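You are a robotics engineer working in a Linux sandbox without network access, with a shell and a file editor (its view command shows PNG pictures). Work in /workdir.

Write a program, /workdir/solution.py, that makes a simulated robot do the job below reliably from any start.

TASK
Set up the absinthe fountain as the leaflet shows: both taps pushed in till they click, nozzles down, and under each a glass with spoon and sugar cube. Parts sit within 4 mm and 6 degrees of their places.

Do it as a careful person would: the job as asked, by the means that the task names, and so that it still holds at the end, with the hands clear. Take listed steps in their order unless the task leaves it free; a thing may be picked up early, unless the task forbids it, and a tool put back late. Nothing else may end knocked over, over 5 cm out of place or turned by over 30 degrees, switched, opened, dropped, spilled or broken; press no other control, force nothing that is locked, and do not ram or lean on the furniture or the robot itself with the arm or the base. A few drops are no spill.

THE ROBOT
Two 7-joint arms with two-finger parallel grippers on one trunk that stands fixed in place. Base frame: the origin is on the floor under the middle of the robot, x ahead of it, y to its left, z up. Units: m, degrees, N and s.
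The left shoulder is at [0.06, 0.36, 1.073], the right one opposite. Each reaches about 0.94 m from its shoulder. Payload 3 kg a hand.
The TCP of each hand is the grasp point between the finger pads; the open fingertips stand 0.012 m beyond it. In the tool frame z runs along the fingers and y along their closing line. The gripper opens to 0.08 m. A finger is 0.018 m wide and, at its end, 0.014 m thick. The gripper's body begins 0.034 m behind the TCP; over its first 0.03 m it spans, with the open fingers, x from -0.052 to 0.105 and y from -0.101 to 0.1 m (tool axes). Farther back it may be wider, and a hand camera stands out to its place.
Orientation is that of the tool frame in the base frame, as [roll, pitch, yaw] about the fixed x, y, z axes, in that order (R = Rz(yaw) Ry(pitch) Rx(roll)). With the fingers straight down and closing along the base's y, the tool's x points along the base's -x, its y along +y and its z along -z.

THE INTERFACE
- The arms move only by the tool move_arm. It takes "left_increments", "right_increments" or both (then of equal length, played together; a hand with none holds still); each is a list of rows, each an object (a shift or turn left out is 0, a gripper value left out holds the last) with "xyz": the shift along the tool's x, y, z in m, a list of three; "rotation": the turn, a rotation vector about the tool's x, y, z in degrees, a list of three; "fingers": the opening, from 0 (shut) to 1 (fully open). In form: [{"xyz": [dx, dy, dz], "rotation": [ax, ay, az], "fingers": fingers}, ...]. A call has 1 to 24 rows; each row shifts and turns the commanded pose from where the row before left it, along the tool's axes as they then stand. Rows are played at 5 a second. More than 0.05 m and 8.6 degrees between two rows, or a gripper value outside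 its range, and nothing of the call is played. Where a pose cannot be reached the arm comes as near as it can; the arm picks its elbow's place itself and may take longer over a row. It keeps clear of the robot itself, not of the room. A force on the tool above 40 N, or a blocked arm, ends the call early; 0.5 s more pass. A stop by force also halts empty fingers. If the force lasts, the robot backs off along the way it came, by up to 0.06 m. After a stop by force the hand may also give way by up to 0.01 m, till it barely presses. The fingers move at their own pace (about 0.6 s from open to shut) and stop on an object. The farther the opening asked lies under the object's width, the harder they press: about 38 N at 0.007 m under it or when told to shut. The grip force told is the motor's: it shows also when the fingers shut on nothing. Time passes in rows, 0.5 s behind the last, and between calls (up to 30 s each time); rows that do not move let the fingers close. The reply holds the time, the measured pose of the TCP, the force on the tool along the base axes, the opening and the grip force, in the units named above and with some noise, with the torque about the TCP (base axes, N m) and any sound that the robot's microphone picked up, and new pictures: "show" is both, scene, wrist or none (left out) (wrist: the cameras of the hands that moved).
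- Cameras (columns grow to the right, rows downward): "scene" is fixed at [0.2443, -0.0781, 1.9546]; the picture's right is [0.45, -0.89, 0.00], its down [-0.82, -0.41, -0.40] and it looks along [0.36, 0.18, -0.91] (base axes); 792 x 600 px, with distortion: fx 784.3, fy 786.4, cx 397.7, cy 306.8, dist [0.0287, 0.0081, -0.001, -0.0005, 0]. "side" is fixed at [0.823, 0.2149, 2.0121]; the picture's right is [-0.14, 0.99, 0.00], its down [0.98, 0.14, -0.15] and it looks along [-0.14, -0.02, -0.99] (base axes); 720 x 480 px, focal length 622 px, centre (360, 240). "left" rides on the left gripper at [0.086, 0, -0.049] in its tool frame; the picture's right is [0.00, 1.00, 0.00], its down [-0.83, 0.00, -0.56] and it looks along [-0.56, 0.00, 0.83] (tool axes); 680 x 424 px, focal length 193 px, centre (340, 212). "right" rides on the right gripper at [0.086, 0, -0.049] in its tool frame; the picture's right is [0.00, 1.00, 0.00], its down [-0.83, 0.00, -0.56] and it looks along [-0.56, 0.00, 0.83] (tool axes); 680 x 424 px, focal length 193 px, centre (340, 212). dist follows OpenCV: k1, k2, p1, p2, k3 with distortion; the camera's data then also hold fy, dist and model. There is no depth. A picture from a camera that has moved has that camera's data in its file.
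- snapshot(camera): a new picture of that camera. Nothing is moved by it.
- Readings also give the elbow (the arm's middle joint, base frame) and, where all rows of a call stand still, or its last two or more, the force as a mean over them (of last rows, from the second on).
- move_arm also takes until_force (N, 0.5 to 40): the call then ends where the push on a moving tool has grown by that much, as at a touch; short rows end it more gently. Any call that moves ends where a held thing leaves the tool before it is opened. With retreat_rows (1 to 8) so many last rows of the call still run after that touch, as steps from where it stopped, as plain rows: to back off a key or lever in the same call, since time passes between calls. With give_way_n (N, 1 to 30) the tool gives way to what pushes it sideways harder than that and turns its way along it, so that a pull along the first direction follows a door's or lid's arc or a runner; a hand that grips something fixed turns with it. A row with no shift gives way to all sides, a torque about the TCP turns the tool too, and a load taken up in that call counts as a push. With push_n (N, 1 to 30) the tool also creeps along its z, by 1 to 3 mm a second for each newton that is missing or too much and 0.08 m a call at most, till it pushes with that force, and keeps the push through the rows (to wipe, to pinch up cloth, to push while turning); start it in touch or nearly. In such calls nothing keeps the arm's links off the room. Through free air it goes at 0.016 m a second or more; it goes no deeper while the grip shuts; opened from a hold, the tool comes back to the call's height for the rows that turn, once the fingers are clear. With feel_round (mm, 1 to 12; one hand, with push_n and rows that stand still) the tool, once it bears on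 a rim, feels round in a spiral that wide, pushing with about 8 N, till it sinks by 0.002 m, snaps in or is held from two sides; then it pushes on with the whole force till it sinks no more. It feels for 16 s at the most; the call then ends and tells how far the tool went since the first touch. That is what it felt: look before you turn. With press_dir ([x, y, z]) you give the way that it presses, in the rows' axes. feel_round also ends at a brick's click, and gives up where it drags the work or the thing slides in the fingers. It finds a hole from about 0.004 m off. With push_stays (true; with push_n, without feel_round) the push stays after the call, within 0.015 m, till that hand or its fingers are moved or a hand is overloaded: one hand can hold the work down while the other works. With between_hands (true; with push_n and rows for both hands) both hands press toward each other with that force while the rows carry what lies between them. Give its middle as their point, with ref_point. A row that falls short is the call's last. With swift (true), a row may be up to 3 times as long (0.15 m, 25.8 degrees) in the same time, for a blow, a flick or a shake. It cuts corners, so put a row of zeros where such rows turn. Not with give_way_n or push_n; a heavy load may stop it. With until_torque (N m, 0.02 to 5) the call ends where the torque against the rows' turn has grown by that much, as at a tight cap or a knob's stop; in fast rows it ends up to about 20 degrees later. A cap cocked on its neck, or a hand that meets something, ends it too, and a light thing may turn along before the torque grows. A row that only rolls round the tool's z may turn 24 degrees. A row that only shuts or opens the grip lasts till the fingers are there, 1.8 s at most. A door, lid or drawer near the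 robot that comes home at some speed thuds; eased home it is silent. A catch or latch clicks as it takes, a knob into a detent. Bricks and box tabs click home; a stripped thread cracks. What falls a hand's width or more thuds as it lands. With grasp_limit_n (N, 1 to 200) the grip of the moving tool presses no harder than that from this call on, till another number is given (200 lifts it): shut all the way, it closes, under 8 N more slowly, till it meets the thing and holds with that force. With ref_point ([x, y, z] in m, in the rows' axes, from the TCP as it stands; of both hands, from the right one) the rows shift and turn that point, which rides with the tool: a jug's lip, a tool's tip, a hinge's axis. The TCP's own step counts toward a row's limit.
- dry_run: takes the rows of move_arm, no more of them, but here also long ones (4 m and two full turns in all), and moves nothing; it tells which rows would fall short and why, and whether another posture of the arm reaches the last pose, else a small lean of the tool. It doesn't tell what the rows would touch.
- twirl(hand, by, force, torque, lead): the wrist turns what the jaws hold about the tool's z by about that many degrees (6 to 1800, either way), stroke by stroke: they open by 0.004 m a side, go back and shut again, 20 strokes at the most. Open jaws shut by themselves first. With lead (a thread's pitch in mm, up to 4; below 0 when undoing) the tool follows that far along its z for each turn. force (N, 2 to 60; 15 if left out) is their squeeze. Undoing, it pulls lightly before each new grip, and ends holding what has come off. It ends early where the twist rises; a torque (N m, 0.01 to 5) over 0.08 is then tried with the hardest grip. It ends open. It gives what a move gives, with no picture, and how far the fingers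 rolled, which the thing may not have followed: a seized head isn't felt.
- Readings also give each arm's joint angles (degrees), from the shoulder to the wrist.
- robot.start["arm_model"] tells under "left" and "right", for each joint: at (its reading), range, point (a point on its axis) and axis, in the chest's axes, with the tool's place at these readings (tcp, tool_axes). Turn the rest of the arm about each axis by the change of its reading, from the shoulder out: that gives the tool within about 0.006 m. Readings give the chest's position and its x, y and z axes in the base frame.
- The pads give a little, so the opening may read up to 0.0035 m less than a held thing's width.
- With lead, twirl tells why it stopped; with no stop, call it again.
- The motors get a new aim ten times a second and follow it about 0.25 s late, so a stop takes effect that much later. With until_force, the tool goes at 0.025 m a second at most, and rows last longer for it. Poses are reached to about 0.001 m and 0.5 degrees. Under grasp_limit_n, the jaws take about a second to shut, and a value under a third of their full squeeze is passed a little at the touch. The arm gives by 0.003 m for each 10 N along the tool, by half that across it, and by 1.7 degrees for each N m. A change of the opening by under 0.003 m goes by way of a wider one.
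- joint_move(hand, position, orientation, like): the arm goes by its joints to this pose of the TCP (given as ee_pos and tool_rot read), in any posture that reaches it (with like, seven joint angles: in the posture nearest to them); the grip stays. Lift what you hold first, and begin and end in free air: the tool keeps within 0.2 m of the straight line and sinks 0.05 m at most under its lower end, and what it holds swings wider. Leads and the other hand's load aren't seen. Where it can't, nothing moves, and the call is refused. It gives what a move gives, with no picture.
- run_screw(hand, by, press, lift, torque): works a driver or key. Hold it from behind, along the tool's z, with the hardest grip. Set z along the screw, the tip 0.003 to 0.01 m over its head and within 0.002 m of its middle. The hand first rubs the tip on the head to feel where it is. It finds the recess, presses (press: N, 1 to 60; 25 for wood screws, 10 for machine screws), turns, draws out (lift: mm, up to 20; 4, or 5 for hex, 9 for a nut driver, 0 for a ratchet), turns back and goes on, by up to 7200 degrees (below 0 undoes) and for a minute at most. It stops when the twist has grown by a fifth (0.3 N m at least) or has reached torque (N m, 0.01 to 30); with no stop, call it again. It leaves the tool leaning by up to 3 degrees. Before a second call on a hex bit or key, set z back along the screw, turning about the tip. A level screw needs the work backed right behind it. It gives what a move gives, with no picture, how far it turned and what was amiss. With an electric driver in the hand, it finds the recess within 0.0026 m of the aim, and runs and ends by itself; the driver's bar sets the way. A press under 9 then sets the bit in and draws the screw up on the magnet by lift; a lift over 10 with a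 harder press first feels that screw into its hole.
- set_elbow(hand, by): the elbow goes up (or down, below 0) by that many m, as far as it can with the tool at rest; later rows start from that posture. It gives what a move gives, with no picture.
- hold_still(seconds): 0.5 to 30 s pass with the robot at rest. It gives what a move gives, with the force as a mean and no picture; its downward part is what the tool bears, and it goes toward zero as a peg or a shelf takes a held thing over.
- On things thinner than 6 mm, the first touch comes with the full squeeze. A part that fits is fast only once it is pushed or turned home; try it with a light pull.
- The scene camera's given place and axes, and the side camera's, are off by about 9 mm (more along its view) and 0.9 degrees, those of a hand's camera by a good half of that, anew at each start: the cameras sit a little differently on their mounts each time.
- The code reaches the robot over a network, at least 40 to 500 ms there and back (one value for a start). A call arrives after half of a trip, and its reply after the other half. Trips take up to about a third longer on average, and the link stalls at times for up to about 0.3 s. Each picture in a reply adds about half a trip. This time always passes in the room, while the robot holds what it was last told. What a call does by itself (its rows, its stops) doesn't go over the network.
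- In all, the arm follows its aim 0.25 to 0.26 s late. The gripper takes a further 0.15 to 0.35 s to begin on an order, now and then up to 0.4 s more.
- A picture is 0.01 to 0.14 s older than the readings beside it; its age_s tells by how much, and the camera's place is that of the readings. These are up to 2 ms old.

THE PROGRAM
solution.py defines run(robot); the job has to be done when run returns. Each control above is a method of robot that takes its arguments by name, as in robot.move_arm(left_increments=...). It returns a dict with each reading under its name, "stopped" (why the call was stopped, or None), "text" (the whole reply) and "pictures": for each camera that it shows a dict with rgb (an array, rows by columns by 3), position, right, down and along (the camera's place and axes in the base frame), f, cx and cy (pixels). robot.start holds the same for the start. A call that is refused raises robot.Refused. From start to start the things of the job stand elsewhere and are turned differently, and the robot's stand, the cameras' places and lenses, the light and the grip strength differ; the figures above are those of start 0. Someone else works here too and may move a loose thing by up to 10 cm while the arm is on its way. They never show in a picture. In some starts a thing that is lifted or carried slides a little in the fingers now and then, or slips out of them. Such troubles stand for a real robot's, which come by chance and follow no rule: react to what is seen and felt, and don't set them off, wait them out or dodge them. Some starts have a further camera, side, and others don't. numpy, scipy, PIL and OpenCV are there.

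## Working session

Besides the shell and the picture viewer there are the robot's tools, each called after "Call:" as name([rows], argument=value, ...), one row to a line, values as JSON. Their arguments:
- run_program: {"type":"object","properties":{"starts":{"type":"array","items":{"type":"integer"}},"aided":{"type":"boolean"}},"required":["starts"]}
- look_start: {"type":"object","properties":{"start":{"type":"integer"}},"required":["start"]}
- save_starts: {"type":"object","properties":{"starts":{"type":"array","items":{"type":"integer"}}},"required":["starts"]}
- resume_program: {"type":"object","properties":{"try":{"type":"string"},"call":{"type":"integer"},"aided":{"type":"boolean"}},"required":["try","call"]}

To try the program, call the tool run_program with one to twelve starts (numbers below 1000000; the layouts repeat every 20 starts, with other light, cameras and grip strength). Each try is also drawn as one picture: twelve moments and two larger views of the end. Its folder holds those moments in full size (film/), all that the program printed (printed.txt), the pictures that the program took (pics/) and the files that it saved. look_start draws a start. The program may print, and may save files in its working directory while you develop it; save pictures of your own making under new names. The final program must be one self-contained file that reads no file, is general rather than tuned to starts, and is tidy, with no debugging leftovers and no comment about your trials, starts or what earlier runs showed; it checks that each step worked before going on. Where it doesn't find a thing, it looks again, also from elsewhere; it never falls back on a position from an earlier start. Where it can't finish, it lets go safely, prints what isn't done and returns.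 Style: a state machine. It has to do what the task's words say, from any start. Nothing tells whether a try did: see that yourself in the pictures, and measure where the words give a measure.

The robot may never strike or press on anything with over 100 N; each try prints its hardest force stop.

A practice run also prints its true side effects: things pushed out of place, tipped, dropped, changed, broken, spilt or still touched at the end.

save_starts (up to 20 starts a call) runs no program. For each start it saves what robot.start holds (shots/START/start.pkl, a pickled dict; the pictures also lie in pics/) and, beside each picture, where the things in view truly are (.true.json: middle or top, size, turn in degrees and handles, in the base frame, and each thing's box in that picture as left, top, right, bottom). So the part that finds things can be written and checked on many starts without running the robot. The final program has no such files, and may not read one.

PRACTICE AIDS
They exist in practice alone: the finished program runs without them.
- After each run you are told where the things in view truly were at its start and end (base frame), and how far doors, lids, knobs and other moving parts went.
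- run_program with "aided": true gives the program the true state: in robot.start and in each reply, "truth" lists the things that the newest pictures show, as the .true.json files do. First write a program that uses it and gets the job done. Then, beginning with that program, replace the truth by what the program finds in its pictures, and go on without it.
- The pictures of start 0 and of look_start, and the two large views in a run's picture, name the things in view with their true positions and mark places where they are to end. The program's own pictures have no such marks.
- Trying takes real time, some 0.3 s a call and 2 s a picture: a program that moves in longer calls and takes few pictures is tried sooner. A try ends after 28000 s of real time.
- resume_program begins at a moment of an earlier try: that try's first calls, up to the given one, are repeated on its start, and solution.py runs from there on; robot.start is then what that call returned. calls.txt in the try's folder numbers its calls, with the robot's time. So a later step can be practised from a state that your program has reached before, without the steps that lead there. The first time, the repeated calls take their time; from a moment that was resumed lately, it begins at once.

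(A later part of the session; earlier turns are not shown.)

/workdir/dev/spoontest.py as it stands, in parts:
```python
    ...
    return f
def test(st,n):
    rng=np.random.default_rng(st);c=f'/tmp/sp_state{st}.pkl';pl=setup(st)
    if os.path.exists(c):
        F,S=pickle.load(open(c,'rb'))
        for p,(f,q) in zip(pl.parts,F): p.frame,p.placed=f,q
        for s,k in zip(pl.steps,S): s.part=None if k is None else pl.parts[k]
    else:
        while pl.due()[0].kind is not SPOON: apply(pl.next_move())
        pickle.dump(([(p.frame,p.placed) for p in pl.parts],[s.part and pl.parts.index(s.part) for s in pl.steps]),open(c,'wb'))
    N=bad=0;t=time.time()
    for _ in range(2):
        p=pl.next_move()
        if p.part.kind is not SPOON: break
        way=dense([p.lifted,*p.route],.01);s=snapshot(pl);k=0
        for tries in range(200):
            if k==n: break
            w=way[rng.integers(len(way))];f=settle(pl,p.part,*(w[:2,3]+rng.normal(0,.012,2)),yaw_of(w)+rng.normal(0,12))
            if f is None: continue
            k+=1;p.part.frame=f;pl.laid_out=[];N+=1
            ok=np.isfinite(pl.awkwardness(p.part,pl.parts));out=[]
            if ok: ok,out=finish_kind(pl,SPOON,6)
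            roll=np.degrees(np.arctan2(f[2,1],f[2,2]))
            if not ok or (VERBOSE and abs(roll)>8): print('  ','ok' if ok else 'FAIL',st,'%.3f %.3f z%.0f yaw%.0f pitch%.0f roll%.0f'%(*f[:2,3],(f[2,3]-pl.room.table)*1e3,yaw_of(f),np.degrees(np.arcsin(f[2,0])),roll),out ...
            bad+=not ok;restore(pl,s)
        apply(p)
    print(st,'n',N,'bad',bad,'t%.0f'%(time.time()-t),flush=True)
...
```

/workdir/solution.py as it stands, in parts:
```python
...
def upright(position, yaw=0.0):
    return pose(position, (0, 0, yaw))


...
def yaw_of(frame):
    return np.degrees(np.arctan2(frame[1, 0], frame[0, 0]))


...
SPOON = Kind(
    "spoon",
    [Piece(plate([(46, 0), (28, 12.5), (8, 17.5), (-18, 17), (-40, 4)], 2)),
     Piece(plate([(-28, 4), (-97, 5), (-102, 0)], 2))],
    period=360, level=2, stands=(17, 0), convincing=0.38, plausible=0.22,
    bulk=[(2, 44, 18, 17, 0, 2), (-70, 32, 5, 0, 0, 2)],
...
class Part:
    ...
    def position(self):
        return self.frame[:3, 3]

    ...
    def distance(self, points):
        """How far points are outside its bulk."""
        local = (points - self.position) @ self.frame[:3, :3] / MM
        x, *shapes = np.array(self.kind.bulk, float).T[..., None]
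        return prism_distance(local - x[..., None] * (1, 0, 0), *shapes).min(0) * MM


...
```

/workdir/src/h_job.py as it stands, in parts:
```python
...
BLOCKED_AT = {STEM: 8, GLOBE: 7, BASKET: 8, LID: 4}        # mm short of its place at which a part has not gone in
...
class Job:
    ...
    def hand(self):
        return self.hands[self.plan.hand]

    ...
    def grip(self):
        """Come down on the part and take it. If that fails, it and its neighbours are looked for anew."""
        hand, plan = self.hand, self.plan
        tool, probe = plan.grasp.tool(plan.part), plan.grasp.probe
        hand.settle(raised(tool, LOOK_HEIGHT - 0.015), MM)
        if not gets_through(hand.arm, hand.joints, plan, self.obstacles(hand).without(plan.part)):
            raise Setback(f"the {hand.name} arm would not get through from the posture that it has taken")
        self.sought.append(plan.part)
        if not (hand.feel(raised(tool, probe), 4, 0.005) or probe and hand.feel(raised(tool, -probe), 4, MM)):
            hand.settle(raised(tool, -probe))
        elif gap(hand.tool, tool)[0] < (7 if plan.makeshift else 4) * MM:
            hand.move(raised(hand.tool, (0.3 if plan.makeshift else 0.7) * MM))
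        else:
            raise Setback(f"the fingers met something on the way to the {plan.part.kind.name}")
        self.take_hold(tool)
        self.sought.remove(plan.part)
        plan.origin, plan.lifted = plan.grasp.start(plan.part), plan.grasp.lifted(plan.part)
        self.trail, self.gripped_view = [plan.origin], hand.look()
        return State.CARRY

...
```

```bash
cd /workdir && python - <<'EOF'
def sub(f,a,b):
    s=open(f).read();assert s.count(a)==1,(f,a,s.count(a));open(f,'w').write(s.replace(a,b))
sub('src/h_job.py','''        """Come down on the part and take it. If that fails, it and its neighbours are looked for anew."""''','''        """Come down on the part and take it. If that fails, it is looked for anew, unless the stack holds it."""''')
sub('src/h_job.py','''        self.sought.append(plan.part)
        if not (hand.feel''','''        stacked = plan.part.kind in BLOCKED_AT and self.planner.base.distance(plan.part.position[None])[0] < 0.3
        self.sought = [] if stacked else [plan.part]
        if not (hand.feel''')
sub('src/h_job.py','''        stacked = plan.part.kind in BLOCKED_AT and self.planner.base.distance(plan.part.position[None])[0] < 0.3
''','''        stacked = np.hypot(*(plan.part.position - self.planner.base.position)[:2]) < 0.02
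''')
sub('src/h_job.py','        self.sought.remove(plan.part)\n','        self.sought = []\n')
sub('dev/spoontest.py','def test(st,n):','''_apply=apply
def apply(p):
    _apply(p)
    if p.part.kind is SPOON and p.part.toppled: p.part.frame=upright((*p.part.position[:2],.7401),yaw_of(p.part.frame))
def test(st,n):''')
EOF
cat src/*.py > solution.py; awk 'length>120{print FILENAME": "FNR}' src/*.py; diff dev/solution_036.py solution.py
export OMP_NUM_THREADS=1 OPENBLAS_NUM_THREADS=1; unset V
(timeout 200 python dev/spoontest.py 6 1 > /tmp/sp_a.txt 2>&1 &) ; timeout 200 python dev/spoontest.py 6 8 | cut -c1-200; sleep 5; cut -c1-200 /tmp/sp_a.txt
```

```text
76a77,80
> def roll_of(frame):
>     return np.degrees(np.arctan2(frame[2, 1], frame[2, 2]))
> 
> 
272a277
> SPOON_LEANS = 7.5   # degrees of roll from which a spoon counts as toppled
322c327,328
<     tint="pale", marks=[(x, 0, 2) for x in (-78, -53, -21, -1, 19)], falls=[(tilt, 0) for tilt in (-12, -6, 6, 12)])
---
>     tint="pale", marks=[(x, 0, 2) for x in (-78, -53, -21, -1, 19)],
>     falls=[(tilt, 0) for tilt in (-12, -6, 6, 12)] + [(30, turn) for turn in (-90, 90)])
372c378
<         return tilt_of(self.frame) > 20
---
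>         return tilt_of(self.frame) > 20 or self.kind is SPOON and abs(roll_of(self.frame)) > SPOON_LEANS
1167a1174
>     give:    how much narrower they may close on it
1175a1183
>     give: float = 5 * MM
1224c1232
<                            change=gripping @ inverse(carrying)))
---
>                            give=min(5, width - 2) * MM, change=gripping @ inverse(carrying)))
1253,1254c1261,1263
<     "spoon": [grasp for x, width, cost in ((-42, 9, 2), (-52, 9, 2), (-70, 9, 2), (-80, 9, 3))
<               for grasp in grasps_at(x, 0.5, width, (0, 180), (0, 7, 14, 24, 36), cost=cost,
---
>     "spoon": [grasp for x, width, cost in ((-42, 9, 2), (-52, 9, 2), (-70, 9, 2), (-80, 9, 3), (-96, 9, 3.5),
>                                            (-10, 34, 3.5), (4, 34, 4))
>               for grasp in grasps_at(x, 0.5, width, (0, 180), (0, 7, 14, 24, 36, 48), cost=cost,
1265a1275,1289
> @cache
> def edgewise_grasps(roll):
>     """Grasps for a spoon that leans to one side: the fingers close level and turn it up on its edge."""
>     edge = np.copysign(90, roll)
>     return [replace(grasp, frame=pose(turn=(-edge, 0, 0)) @ grasp.frame) for x in (-52, -70, -84, -96, -101)
>             for grasp in grasps_at(x, -3, 9, (0, 180), LEANS, cost=2 - x / 40, gape=7 * MM, give=8.4 * MM,
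>                                    change=pose(turn=(edge - roll, 0, 0)), probe=3 * MM)]
> 
> 
> @cache
> def levelling_grasps(roll):
>     """Grasps for a spoon that lies flat on something, or nearly: the very finger tips close level."""
>     return [replace(grasp, change=pose(turn=(-roll, 0, 0))) for grasp in RESCUES["spoon"]]
> 
> 
1267c1291
<     """The usual grasps, or also those for a part that has toppled or a spoon that may lie flat on the table."""
---
>     """The usual grasps, or also those for a part that has toppled or a spoon that may have fallen."""
1268a1293,1295
>     if part.kind is SPOON:
>         roll = 3 * round(roll_of(part.frame) / 3)
>         return GRASPS[name] + (edgewise_grasps if abs(roll) > SPOON_LEANS else levelling_grasps)(roll)
1271c1298
<     return GRASPS[name] + (RESCUES.get(name, []) if part.toppled or part.kind is SPOON else [])
---
>     return GRASPS[name] + (RESCUES.get(name, []) if part.toppled else [])
1436a1464,1471
> def gets_through(arm, joints, plan, obstacles):
>     """Whether an arm that begins a planned move in some posture reaches all the way and keeps its links clear."""
>     path = tool_path(plan.grasp.start(plan.part), plan.target, plan.goal.hover, plan.grasp, plan.route)
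>     history = arm.follow(joints[None], path)[0][0]
>     missed = np.linalg.norm(arm.forward(history)[0][:, :3, 3] - path[:, :3, 3], axis=1)
>     return missed.max() < 8 * MM and obstacles.clearance(arm.link_balls(history)).min() > 0
> 
> 
1452a1488,1489
>         if part.kind is SPOON:                              # it would not come off fingers that lie one over the other
>             place[np.abs(tools[:, 2, 1]) > 0.7] = np.inf
1584c1621,1622
<         usable = ((obstacles.clearance(bodies) > 0.015) & (bodies[..., 0].min(1) > room.front + 0.04 * part.toppled)
---
>         usable = ((obstacles.clearance(bodies + (0, 0, 0, 0.025 * (part.kind is SPOON))) > 0.015)
>                   & ((bodies[..., :2].min(1) - (room.front, room.right)).min(1) > 0.04 * part.toppled)
1604,1605c1642,1648
<         """A move that lays a toppled part down in the open in a new way, best on its side and top toward the robot."""
<         sides = [TAP.resting(82, turn) for turn in (90, -90)] if part.kind is TAP else []
---
>         """A move that lays a toppled part down in the open in a new way, best on its side and top toward the robot.
> 
>         A spoon is left leaning on its edge, so that it sinks flat the right way up.
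>         """
>         turn = np.copysign(90, roll_of(part.frame))
>         sides = {TAP: [TAP.resting(82, 90), TAP.resting(82, -90)],
>                  SPOON: [upright((0, 0, 0), 180 - turn) @ SPOON.resting(68, turn)]}.get(part.kind, [])
1795,1796c1838,1839
<             if reply["stopped"]:
<                 return reply["stopped"]
---
>             if reply["stopped"] or "leant on" in reply["text"]:
>                 return reply["stopped"] or "the arm leant on something"
2060,2061c2103,2104
<         width = self.plan.grasp.width
<         return max(width - 5 * MM, 2 * MM) < self.hand.width < width + 3 * MM
---
>         grasp = self.plan.grasp
>         return -grasp.give < self.hand.width - grasp.width < 3 * MM
2203a2247
>         """Come down on the part and take it. If that fails, it is looked for anew, unless the stack holds it."""
2205c2249
<         tool = plan.grasp.tool(plan.part)
---
>         tool, probe = plan.grasp.tool(plan.part), plan.grasp.probe
2207,2209c2251,2256
<         deepest = raised(tool, -plan.grasp.probe)
<         if not hand.feel(deepest, 4, 0.005):
<             hand.settle(deepest)
---
>         if not gets_through(hand.arm, hand.joints, plan, self.obstacles(hand).without(plan.part)):
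>             raise Setback(f"the {hand.name} arm would not get through from the posture that it has taken")
>         stacked = np.hypot(*(plan.part.position - self.planner.base.position)[:2]) < 0.02
>         self.sought = [] if stacked else [plan.part]
>         if not (hand.feel(raised(tool, probe), 4, 0.005) or probe and hand.feel(raised(tool, -probe), 4, MM)):
>             hand.settle(raised(tool, -probe))
2214a2262
>         self.sought = []
2304c2352
<         if hand.load and hand.width > max(plan.grasp.width - 5 * MM, 2 * MM):
---
>         if hand.load and hand.width > plan.grasp.width - plan.grasp.give:
8 n 12 bad 0 t129
   FAIL 1 0.731 0.001 z16 yaw-13 pitch0 roll0 []
   FAIL 1 0.659 -0.054 z-0 yaw10 pitch0 roll0 []
1 n 12 bad 2 t130
```

Call:
run_program(starts=[132,133,134,135,136,137,138,139])

```text
start 132: the program ran to its end; ended at 1262 s after 611 calls; force stops 0; side effects: none; picture: runs/042_start132/film.png
truly, at the start (base frame, m): fountain base middle [0.792, 0.253, 0.76], turned -88.0 degrees; fountain stem middle [0.676, 0.589, 0.812], turned 17.0 degrees; fountain globe middle [0.647, 0.405, 0.807], turned 9.0 degrees; ice basket middle [0.556, 0.559, 0.778], turned -53.0 degrees; fountain lid middle [0.805, 0.501, 0.761], turned 2.0 degrees; absinthe glass middle [0.816, 0.038, 0.789], turned -117.0 degrees; absinthe spoon middle [0.644, 0.011, 0.758], turned -171.0 degrees; sugar cube middle [0.551, 0.166, 0.748], turned -115.0 degrees; absinthe glass middle [0.898, -0.147, 0.789], turned -70.0 degrees; absinthe spoon middle [0.654, -0.054, 0.758], turned -171.0 degrees; sugar cube middle [0.661, 0.076, 0.748], turned 105.0 degrees; fountain tap middle [0.64, 0.266, 0.776], turned -85.0 degrees; fountain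 tap middle [0.648, 0.167, 0.776], turned -85.0 degrees; sugar dish middle [0.66, -0.135, 0.744], turned 0.0 degrees; spoon rest middle [0.66, -0.02, 0.748], turned -81.0 degrees; tap block middle [0.645, 0.217, 0.753], turned -85.0 degrees
truly, at the end (base frame, m): fountain base middle [0.793, 0.283, 0.76], turned -96.0 degrees; fountain stem middle [0.793, 0.283, 0.828], turned 84.0 degrees; fountain globe middle [0.793, 0.283, 0.948], turned 84.0 degrees; ice basket middle [0.793, 0.283, 0.989], turned -65.0 degrees; fountain lid middle [0.793, 0.284, 1.041], turned -1.0 degrees; absinthe glass middle [0.804, 0.377, 0.805], turned -123.0 degrees; absinthe spoon middle [0.755, 0.19, 0.856], turned 174.0 degrees; sugar cube middle [0.803, 0.379, 0.865], turned 173.0 degrees; absinthe glass middle [0.783, 0.187, 0.805], turned -61.0 degrees; absinthe spoon middle [0.776, 0.382, 0.856], turned 174.0 degrees; sugar cube middle [0.783, 0.187, 0.865], turned 174.0 degrees; fountain tap middle [0.802, 0.362, 0.939], turned 174.0 degrees; fountain tap middle [0.785, 0.204, 0.939], turned -6.0 degrees; tap block middle [0.645, 0.217, 0.753], turned -86.0 degrees
The basket is no longer where it was.
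Setback in CARRY: the left hand did not get through (stopped in row 1 (left hand): the held thing left the tool; the commanded pose is now the measured one).
Not done: right tap.

start 133: the program ran to its end; ended at 886 s after 525 calls; force stops 0; side effects: none; picture: runs/042_start133/film.png
truly, at the start (base frame, m): fountain base middle [0.73, 0.193, 0.76], turned -94.0 degrees; fountain stem middle [0.573, 0.463, 0.812], turned 112.0 degrees; fountain globe middle [0.766, 0.479, 0.807], turned 65.0 degrees; ice basket middle [0.576, 0.349, 0.778], turned -27.0 degrees; fountain lid middle [0.751, 0.615, 0.761], turned 146.0 degrees; absinthe glass middle [0.8, -0.022, 0.789], turned 121.0 degrees; absinthe spoon middle [0.633, -0.012, 0.758], turned 171.0 degrees; sugar cube middle [0.83, -0.152, 0.748], turned -59.0 degrees; absinthe glass middle [0.926, -0.123, 0.789], turned 81.0 degrees; absinthe spoon middle [0.623, -0.078, 0.758], turned 171.0 degrees; sugar cube middle [0.668, -0.27, 0.748], turned -170.0 degrees; fountain tap middle [0.567, 0.205, 0.776], turned -88.0 degrees; fountain tap middle [0.571, 0.105, 0.776], turned -88.0 degrees; spoon rest middle [0.639, -0.047, 0.748], turned -99.0 degrees; sugar dish middle [0.66, -0.185, 0.744], turned 0.0 degrees; tap block middle [0.569, 0.155, 0.753], turned -88.0 degrees
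truly, at the end (base frame, m): fountain base middle [0.73, 0.193, 0.76], turned -94.0 degrees; fountain stem middle [0.729, 0.193, 0.828], turned 87.0 degrees; fountain globe middle [0.73, 0.192, 0.948], turned 87.0 degrees; ice basket middle [0.73, 0.193, 0.989], turned -34.0 degrees; fountain lid middle [0.73, 0.192, 1.041], turned 142.0 degrees; absinthe glass middle [0.737, 0.288, 0.805], turned 103.0 degrees; absinthe spoon middle [0.696, 0.097, 0.856], turned 176.0 degrees; sugar cube middle [0.725, 0.095, 0.865], turned -3.0 degrees; absinthe glass middle [0.725, 0.097, 0.805], turned 107.0 degrees; absinthe spoon middle [0.709, 0.292, 0.856], turned 176.0 degrees; sugar cube middle [0.736, 0.29, 0.865], turned 176.0 degrees; fountain tap middle [0.734, 0.272, 0.939], turned 177.0 degrees; fountain tap middle [0.725, 0.113, 0.939], turned -3.0 degrees; tap block middle [0.569, 0.156, 0.753], turned -88.0 degrees; back bar lamp switch rocker middle [0.57, 0.685, 1.193], turned to 7.0 degrees (shut -7.0, open 7.0); sugar dish middle [0.66, -0.185, 0.744], turned 0.0 degrees
truly, parts that move: back bar lamp switch rocker turns from -7 (shut) to 7 (open) degrees: 7 at the start, 7 to 7 on the way, 7 at the end
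The fountain is set up.

start 134: the program ran to its end; ended at 866 s after 578 calls; force stops 0; side effects: none; picture: runs/042_start134/film.png
truly, at the start (base frame, m): fountain base middle [0.76, 0.172, 0.76], turned -83.0 degrees; fountain stem middle [0.586, 0.361, 0.812], turned 106.0 degrees; fountain globe middle [0.795, 0.409, 0.807], turned 174.0 degrees; ice basket middle [0.574, 0.518, 0.778], turned -90.0 degrees; fountain lid middle [0.792, 0.571, 0.761], turned 158.0 degrees; absinthe glass middle [0.787, -0.048, 0.789], turned 167.0 degrees; absinthe spoon middle [0.649, -0.027, 0.758], turned -180.0 degrees; sugar cube middle [0.67, -0.244, 0.748], turned -7.0 degrees; absinthe glass middle [0.847, -0.154, 0.789], turned 30.0 degrees; absinthe spoon middle [0.649, -0.093, 0.758], turned -180.0 degrees; sugar cube middle [0.544, -0.054, 0.748], turned -114.0 degrees; fountain tap middle [0.618, 0.258, 0.776], turned -98.0 degrees; fountain tap middle [0.604, 0.159, 0.776], turned -98.0 degrees; tap block middle [0.612, 0.208, 0.753], turned -98.0 degrees; spoon rest middle [0.66, -0.06, 0.748], turned -90.0 degrees; sugar dish middle [0.66, -0.185, 0.744], turned 0.0 degrees
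truly, at the end (base frame, m): fountain base middle [0.762, 0.172, 0.76], turned -90.0 degrees; fountain stem middle [0.762, 0.171, 0.828], turned 90.0 degrees; fountain globe middle [0.762, 0.171, 0.948], turned 90.0 degrees; ice basket middle [0.762, 0.17, 0.989], turned -89.0 degrees; fountain lid middle [0.762, 0.17, 1.041], turned 159.0 degrees; absinthe glass middle [0.762, 0.267, 0.805], turned 153.0 degrees; absinthe spoon middle [0.732, 0.267, 0.856], turned -180.0 degrees; sugar cube middle [0.761, 0.074, 0.865], turned 1.0 degrees; absinthe glass middle [0.763, 0.077, 0.805], turned 31.0 degrees; absinthe spoon middle [0.733, 0.076, 0.856], turned -180.0 degrees; sugar cube middle [0.761, 0.267, 0.865], turned -90.0 degrees; fountain tap middle [0.762, 0.251, 0.939], turned -180.0 degrees; fountain tap middle [0.762, 0.092, 0.939], turned 0.0 degrees; tap block middle [0.612, 0.208, 0.753], turned -98.0 degrees; back bar lamp switch rocker middle [0.57, 0.685, 1.193], turned to 7.0 degrees (shut -7.0, open 7.0); sugar dish middle [0.66, -0.185, 0.744], turned 0.0 degrees
truly, parts that move: back bar lamp switch rocker turns from -7 (shut) to 7 (open) degrees: 7 at the start, 7 to 7 on the way, 7 at the end
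The fountain is set up.

start 135: the program ran to its end; ended at 1204 s after 742 calls; force stops 0; side effects: none; picture: runs/042_start135/film.png
truly, at the start (base frame, m): fountain base middle [0.81, 0.212, 0.76], turned -90.0 degrees; fountain stem middle [0.589, 0.473, 0.812], turned 11.0 degrees; fountain globe middle [0.73, 0.471, 0.807], turned 21.0 degrees; ice basket middle [0.589, 0.573, 0.778], turned -71.0 degrees; fountain lid middle [0.751, 0.674, 0.761], turned 169.0 degrees; absinthe glass middle [0.779, -0.023, 0.789], turned 2.0 degrees; absinthe spoon middle [0.623, 0.019, 0.758], turned -167.0 degrees; sugar cube middle [0.891, -0.093, 0.748], turned -122.0 degrees; absinthe glass middle [0.833, -0.167, 0.789], turned 150.0 degrees; absinthe spoon middle [0.638, -0.045, 0.758], turned -167.0 degrees; sugar cube middle [0.698, 0.138, 0.748], turned 4.0 degrees; fountain tap middle [0.604, 0.346, 0.776], turned -72.0 degrees; fountain tap middle [0.635, 0.251, 0.776], turned -72.0 degrees; tap block middle [0.62, 0.299, 0.753], turned -72.0 degrees; spoon rest middle [0.642, -0.01, 0.748], turned -77.0 degrees; sugar dish middle [0.66, -0.135, 0.744], turned 0.0 degrees
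truly, at the end (base frame, m): fountain base middle [0.794, 0.271, 0.76], turned -96.0 degrees; fountain stem middle [0.794, 0.271, 0.828], turned 84.0 degrees; fountain globe middle [0.795, 0.271, 0.948], turned 84.0 degrees; ice basket middle [0.795, 0.271, 0.989], turned -79.0 degrees; fountain lid middle [0.795, 0.271, 1.041], turned 132.0 degrees; absinthe glass middle [0.806, 0.367, 0.805], turned -8.0 degrees; absinthe spoon middle [0.778, 0.371, 0.856], turned 174.0 degrees; sugar cube middle [0.804, 0.367, 0.865], turned 175.0 degrees; absinthe glass middle [0.785, 0.177, 0.805], turned 156.0 degrees; absinthe spoon middle [0.757, 0.178, 0.856], turned 174.0 degrees; sugar cube middle [0.785, 0.178, 0.865], turned 85.0 degrees; fountain tap middle [0.803, 0.35, 0.939], turned 174.0 degrees; fountain tap middle [0.787, 0.192, 0.939], turned -6.0 degrees; tap block middle [0.619, 0.299, 0.753], turned -72.0 degrees; back bar lamp switch rocker middle [0.57, 0.735, 1.193], turned to 7.0 degrees (shut -7.0, open 7.0)
truly, parts that move: back bar lamp switch rocker turns from -7 (shut) to 7 (open) degrees: 7 at the start, 7 to 7 on the way, 7 at the end
Setback in SEAT: the lid did not go in.
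The right spoon does not sit true.
The fountain is set up.

start 136: the program ran to its end; ended at 929 s after 570 calls; force stops 0; side effects: none; picture: runs/042_start136/film.png
truly, at the start (base frame, m): fountain base middle [0.781, 0.095, 0.76], turned -96.0 degrees; fountain stem middle [0.814, 0.446, 0.812], turned -97.0 degrees; fountain globe middle [0.596, 0.267, 0.807], turned -70.0 degrees; ice basket middle [0.72, 0.372, 0.778], turned 153.0 degrees; fountain lid middle [0.592, 0.434, 0.761], turned 142.0 degrees; absinthe glass middle [0.813, -0.152, 0.789], turned 0.0 degrees; absinthe spoon middle [0.6, -0.106, 0.758], turned -161.0 degrees; sugar cube middle [0.552, -0.283, 0.748], turned 152.0 degrees; absinthe glass middle [0.933, -0.156, 0.789], turned 111.0 degrees; absinthe spoon middle [0.621, -0.169, 0.758], turned -161.0 degrees; sugar cube middle [0.564, -0.241, 0.748], turned 100.0 degrees; fountain tap middle [0.596, 0.129, 0.776], turned -75.0 degrees; fountain tap middle [0.622, 0.032, 0.776], turned -75.0 degrees; tap block middle [0.609, 0.08, 0.753], turned -75.0 degrees; sugar dish middle [0.66, -0.285, 0.744], turned 0.0 degrees; back bar lamp switch rocker middle [0.57, 0.585, 1.193], turned to 7.0 degrees (shut -7.0, open 7.0)
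truly, at the end (base frame, m): fountain base middle [0.781, 0.095, 0.76], turned -96.0 degrees; fountain stem middle [0.781, 0.095, 0.828], turned -95.0 degrees; fountain globe middle [0.781, 0.095, 0.948], turned -95.0 degrees; ice basket middle [0.781, 0.095, 0.989], turned 148.0 degrees; fountain lid middle [0.781, 0.096, 1.041], turned 130.0 degrees; absinthe glass middle [0.792, 0.19, 0.805], turned -15.0 degrees; absinthe spoon middle [0.746, 0.002, 0.856], turned 174.0 degrees; sugar cube middle [0.774, 0.0, 0.865], turned 175.0 degrees; absinthe glass middle [0.773, -0.002, 0.805], turned 122.0 degrees; absinthe spoon middle [0.763, 0.195, 0.856], turned 175.0 degrees; sugar cube middle [0.792, 0.193, 0.865], turned 85.0 degrees; fountain tap middle [0.788, 0.175, 0.939], turned 175.0 degrees; fountain tap middle [0.774, 0.016, 0.939], turned -5.0 degrees; back bar lamp switch rocker middle [0.57, 0.585, 1.193], turned to 7.0 degrees (shut -7.0, open 7.0); sugar dish middle [0.66, -0.285, 0.744], turned 0.0 degrees; spoon rest middle [0.62, -0.134, 0.748], turned -71.0 degrees
truly, parts that move: back bar lamp switch rocker turns from -7 (shut) to 7 (open) degrees: 7 at the start, 7 to 7 on the way, 7 at the end
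The glass is no longer where it was.
Setback in CARRY: the left hand did not get through (stopped in row 4 (left hand): the held thing left the tool; the commanded pose is now the measured one).
The fountain is set up.

start 137: the program ran to its end; ended at 844 s after 532 calls; force stops 0; side effects: none; picture: runs/042_start137/film.png
truly, at the start (base frame, m): fountain base middle [0.799, 0.075, 0.76], turned -93.0 degrees; fountain stem middle [0.92, 0.375, 0.812], turned 116.0 degrees; fountain globe middle [0.628, 0.356, 0.807], turned -161.0 degrees; ice basket middle [0.568, 0.226, 0.778], turned 120.0 degrees; fountain lid middle [0.79, 0.302, 0.761], turned -159.0 degrees; absinthe glass middle [0.853, -0.139, 0.789], turned 26.0 degrees; absinthe spoon middle [0.607, -0.118, 0.758], turned -177.0 degrees; sugar cube middle [0.646, -0.052, 0.748], turned 176.0 degrees; absinthe glass middle [0.875, -0.25, 0.789], turned 78.0 degrees; absinthe spoon middle [0.611, -0.184, 0.758], turned -177.0 degrees; sugar cube middle [0.741, -0.317, 0.752], turned -19.0 degrees; fountain tap middle [0.62, 0.13, 0.776], turned -81.0 degrees; fountain tap middle [0.635, 0.031, 0.776], turned -81.0 degrees; spoon rest middle [0.62, -0.15, 0.748], turned -87.0 degrees; sugar dish middle [0.747, -0.335, 0.744], turned -24.0 degrees; tap block middle [0.628, 0.08, 0.753], turned -81.0 degrees
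truly, at the end (base frame, m): fountain base middle [0.799, 0.075, 0.76], turned -93.0 degrees; fountain stem middle [0.798, 0.075, 0.828], turned 87.0 degrees; fountain globe middle [0.798, 0.074, 0.948], turned -93.0 degrees; ice basket middle [0.799, 0.075, 0.989], turned 116.0 degrees; fountain lid middle [0.798, 0.075, 1.041], turned -162.0 degrees; absinthe glass middle [0.794, -0.021, 0.805], turned 37.0 degrees; absinthe spoon middle [0.765, -0.021, 0.856], turned 177.0 degrees; sugar cube middle [0.803, 0.168, 0.865], turned 87.0 degrees; absinthe glass middle [0.805, 0.17, 0.805], turned 76.0 degrees; absinthe spoon middle [0.775, 0.172, 0.856], turned 177.0 degrees; sugar cube middle [0.793, -0.023, 0.865], turned -3.0 degrees; fountain tap middle [0.803, 0.154, 0.939], turned 177.0 degrees; fountain tap middle [0.794, -0.005, 0.939], turned -3.0 degrees; back bar lamp switch rocker middle [0.57, 0.585, 1.193], turned to 7.0 degrees (shut -7.0, open 7.0); spoon rest middle [0.62, -0.15, 0.748], turned -87.0 degrees
truly, parts that move: back bar lamp switch rocker turns from -7 (shut) to 7 (open) degrees: 7 at the start, 7 to 7 on the way, 7 at the end
The fountain is set up.

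start 138: the program ran to its end; ended at 1157 s after 729 calls; force stops 0; side effects: none; picture: runs/042_start138/film.png
truly, at the start (base frame, m): fountain base middle [0.796, 0.137, 0.76], turned 90.0 degrees; fountain stem middle [0.588, 0.191, 0.812], turned 146.0 degrees; fountain globe middle [0.801, 0.385, 0.807], turned 177.0 degrees; ice basket middle [0.687, 0.338, 0.778], turned -125.0 degrees; fountain lid middle [0.803, 0.506, 0.761], turned 61.0 degrees; absinthe glass middle [0.812, -0.131, 0.789], turned -133.0 degrees; absinthe spoon middle [0.64, -0.127, 0.758], turned -177.0 degrees; sugar cube middle [0.856, -0.221, 0.748], turned 8.0 degrees; absinthe glass middle [0.931, -0.295, 0.789], turned 93.0 degrees; absinthe spoon middle [0.643, -0.193, 0.758], turned -177.0 degrees; sugar cube middle [0.668, -0.361, 0.748], turned 61.0 degrees; fountain tap middle [0.644, 0.085, 0.776], turned -114.0 degrees; fountain tap middle [0.602, -0.006, 0.776], turned -114.0 degrees; spoon rest middle [0.653, -0.16, 0.748], turned -87.0 degrees; sugar dish middle [0.66, -0.285, 0.744], turned 0.0 degrees; tap block middle [0.623, 0.039, 0.753], turned -114.0 degrees
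truly, at the end (base frame, m): fountain base middle [0.781, 0.122, 0.76], turned -90.0 degrees; fountain stem middle [0.781, 0.122, 0.828], turned 90.0 degrees; fountain globe middle [0.781, 0.122, 0.948], turned 90.0 degrees; ice basket middle [0.782, 0.121, 0.989], turned -120.0 degrees; fountain lid middle [0.781, 0.121, 1.041], turned 31.0 degrees; absinthe glass middle [0.782, 0.22, 0.805], turned -134.0 degrees; absinthe spoon middle [0.751, 0.219, 0.856], turned 180.0 degrees; sugar cube middle [0.781, 0.218, 0.865], turned -90.0 degrees; absinthe glass middle [0.783, 0.026, 0.805], turned 106.0 degrees; absinthe spoon middle [0.754, 0.025, 0.856], turned 180.0 degrees; sugar cube middle [0.781, 0.024, 0.865], turned 90.0 degrees; fountain tap middle [0.781, 0.201, 0.939], turned 180.0 degrees; fountain tap middle [0.781, 0.042, 0.939], turned 0.0 degrees; sugar dish middle [0.66, -0.285, 0.744], turned 0.0 degrees
The left glass does not sit true.
The right spoon does not sit true.
The right spoon does not sit true.
The fountain is set up.

start 139: the program ran to its end; ended at 1034 s after 568 calls; force stops 0; side effects: none; picture: runs/042_start139/film.png
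truly, at the start (base frame, m): fountain base middle [0.765, 0.113, 0.76], turned -88.0 degrees; fountain stem middle [0.633, 0.356, 0.812], turned -12.0 degrees; fountain globe middle [0.809, 0.364, 0.807], turned -93.0 degrees; ice basket middle [0.667, 0.454, 0.778], turned -113.0 degrees; fountain lid middle [0.761, 0.497, 0.761], turned -59.0 degrees; absinthe glass middle [0.727, -0.377, 0.789], turned 96.0 degrees; absinthe spoon middle [0.67, -0.105, 0.758], turned 174.0 degrees; sugar cube middle [0.794, -0.212, 0.748], turned 134.0 degrees; absinthe glass middle [0.874, -0.159, 0.789], turned 45.0 degrees; absinthe spoon middle [0.664, -0.171, 0.758], turned 174.0 degrees; sugar cube middle [0.666, -0.007, 0.748], turned 135.0 degrees; fountain tap middle [0.574, 0.176, 0.776], turned -65.0 degrees; fountain tap middle [0.615, 0.085, 0.776], turned -65.0 degrees; spoon rest middle [0.678, -0.139, 0.748], turned -96.0 degrees; sugar dish middle [0.66, -0.285, 0.744], turned 0.0 degrees; tap block middle [0.595, 0.131, 0.753], turned -65.0 degrees
truly, at the end (base frame, m): fountain base middle [0.765, 0.113, 0.76], turned -88.0 degrees; fountain stem middle [0.765, 0.113, 0.828], turned -88.0 degrees; fountain globe middle [0.765, 0.112, 0.948], turned -88.0 degrees; ice basket middle [0.766, 0.112, 0.989], turned -109.0 degrees; fountain lid middle [0.766, 0.112, 1.041], turned -56.0 degrees; absinthe glass middle [0.763, 0.208, 0.805], turned 99.0 degrees; absinthe spoon middle [0.735, 0.208, 0.856], turned -178.0 degrees; sugar cube middle [0.769, 0.015, 0.865], turned -177.0 degrees; absinthe glass middle [0.768, 0.017, 0.805], turned 47.0 degrees; absinthe spoon middle [0.74, 0.015, 0.856], turned -178.0 degrees; sugar cube middle [0.764, 0.209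, 0.865], turned 2.0 degrees; fountain tap middle [0.762, 0.192, 0.939], turned -178.0 degrees; fountain tap middle [0.769, 0.033, 0.939], turned 2.0 degrees; back bar lamp switch rocker middle [0.57, 0.585, 1.193], turned to 7.0 degrees (shut -7.0, open 7.0); tap block middle [0.594, 0.131, 0.753], turned -66.0 degrees; sugar dish middle [0.66, -0.285, 0.744], turned 0.0 degrees
truly, parts that move: back bar lamp switch rocker turns from -7 (shut) to 7 (open) degrees: 7 at the start, 7 to 7 on the way, 7 at the end
The fountain is set up.
```

```bash
cd /workdir; cat src/*.py | cmp - solution.py && echo same; python dev/endcheck.py <<'EOF'
132|793 283 -96|804 377 783 187|755 190 174 776 382 174|803 379 173 783 187 174|802 362 174 785 204 -6
133|730 193 -94|737 288 725 97|696 97 176 709 292 176|725 95 -3 736 290 176|734 272 177 725 113 -3
134|762 172 -90|762 267 763 77|732 267 -180 733 76 -180|761 74 1 761 267 -90|762 251 -180 762 92 0
135|794 271 -96|806 367 785 177|778 371 174 757 178 174|804 367 175 785 178 85|803 350 174 787 192 -6
136|781 95 -96|792 190 773 -2|746 2 174 763 195 175|774 0 175 792 193 85|788 175 175 774 16 -5
137|799 75 -93|794 -21 805 170|765 -21 177 775 172 177|803 168 87 793 -23 -3|803 154 177 794 -5 -3
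138|781 122 -90|782 220 783 26|751 219 180 754 25 180|781 218 -90 781 24 90|781 201 180 781 42 0
139|765 113 -88|763 208 768 17|735 208 -178 740 15 -178|769 15 -177 764 209 2|762 192 -178 769 33 2
EOF
cat dev/endcheck.py; ls runs/042_start132; cat runs/042_start132/printed.txt
```

```text
same
132 glass 2.6 0.5 spoon 0.5/0 0.8/0 cube 0.5/1 0.5/0 tap 0.7/0 0.3/0
133 glass 1.8 1.9 spoon 1.4/0 0.3/0 cube 2.2/1 0.8/0 tap 1.6/1 1.0/1
134 glass 2.0 2.2 spoon 2.8/0 1.4/0 cube 1.4/1 2.2/0 tap 0.4/0 0.6/0
135 glass 1.9 2.7 spoon 1.8/0 1.1/0 cube 0.5/1 3.7/1 tap 0.7/0 1.3/0
136 glass 1.7 2.2 spoon 3.0/0 0.7/1 cube 3.5/1 1.8/1 tap 1.7/1 1.3/1
137 glass 0.9 2.1 spoon 1.1/0 1.7/0 cube 4.0/0 1.5/0 tap 0.3/0 1.1/0
138 glass 1.4 2.2 spoon 2.0/0 1.0/0 cube 1.0/0 1.0/0 tap 0.4/0 0.6/0
139 glass 2.4 1.0 spoon 1.7/0 0.4/0 cube 1.2/1 2.6/0 tap 0.4/0 1.4/0
"""lines: start | bx by yaw | glasses x y x y | spoons x y yaw x y yaw | cubes ... | taps ..."""
import sys,numpy as np
for line in sys.stdin:
    if not line.strip(): continue
    n,b,g,s,c,t=[np.array(p.split(),float) for p in line.split('|')]
    B=b[:2];a=np.radians(b[2]);u=np.array([np.cos(a),np.sin(a)]);w=np.array([np.sin(a),-np.cos(a)])
    d=lambda p,r,o=0:min(np.linalg.norm(p-B-k*r*u-o*w) for k in(-1,1))
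    y=lambda v,per,off=0:abs((v-b[2]-off+per/2)%per-per/2)
    print(int(n[0]),'glass',*['%.1f'%d(p,97) for p in g.reshape(2,2)],'spoon',*['%.1f/%.0f'%(d(p[:2],97,28),y(p[2],360,-90)) for p in s.reshape(2,3)],
      'cube',*['%.1f/%.0f'%(d(p[:2],97),y(p[2],90)) for p in c.reshape(2,3)],'tap',*['%.1f/%.0f'%(d(p[:2],79.4),y(p[2],180,90)) for p in t.reshape(2,3)])
calls.txt
film
film.png
pics
printed.txt
solution.py
The basket is no longer where it was.
Setback in CARRY: the left hand did not get through (stopped in row 1 (left hand): the held thing left the tool; the commanded pose is now the measured one).
Not done: right tap.
```

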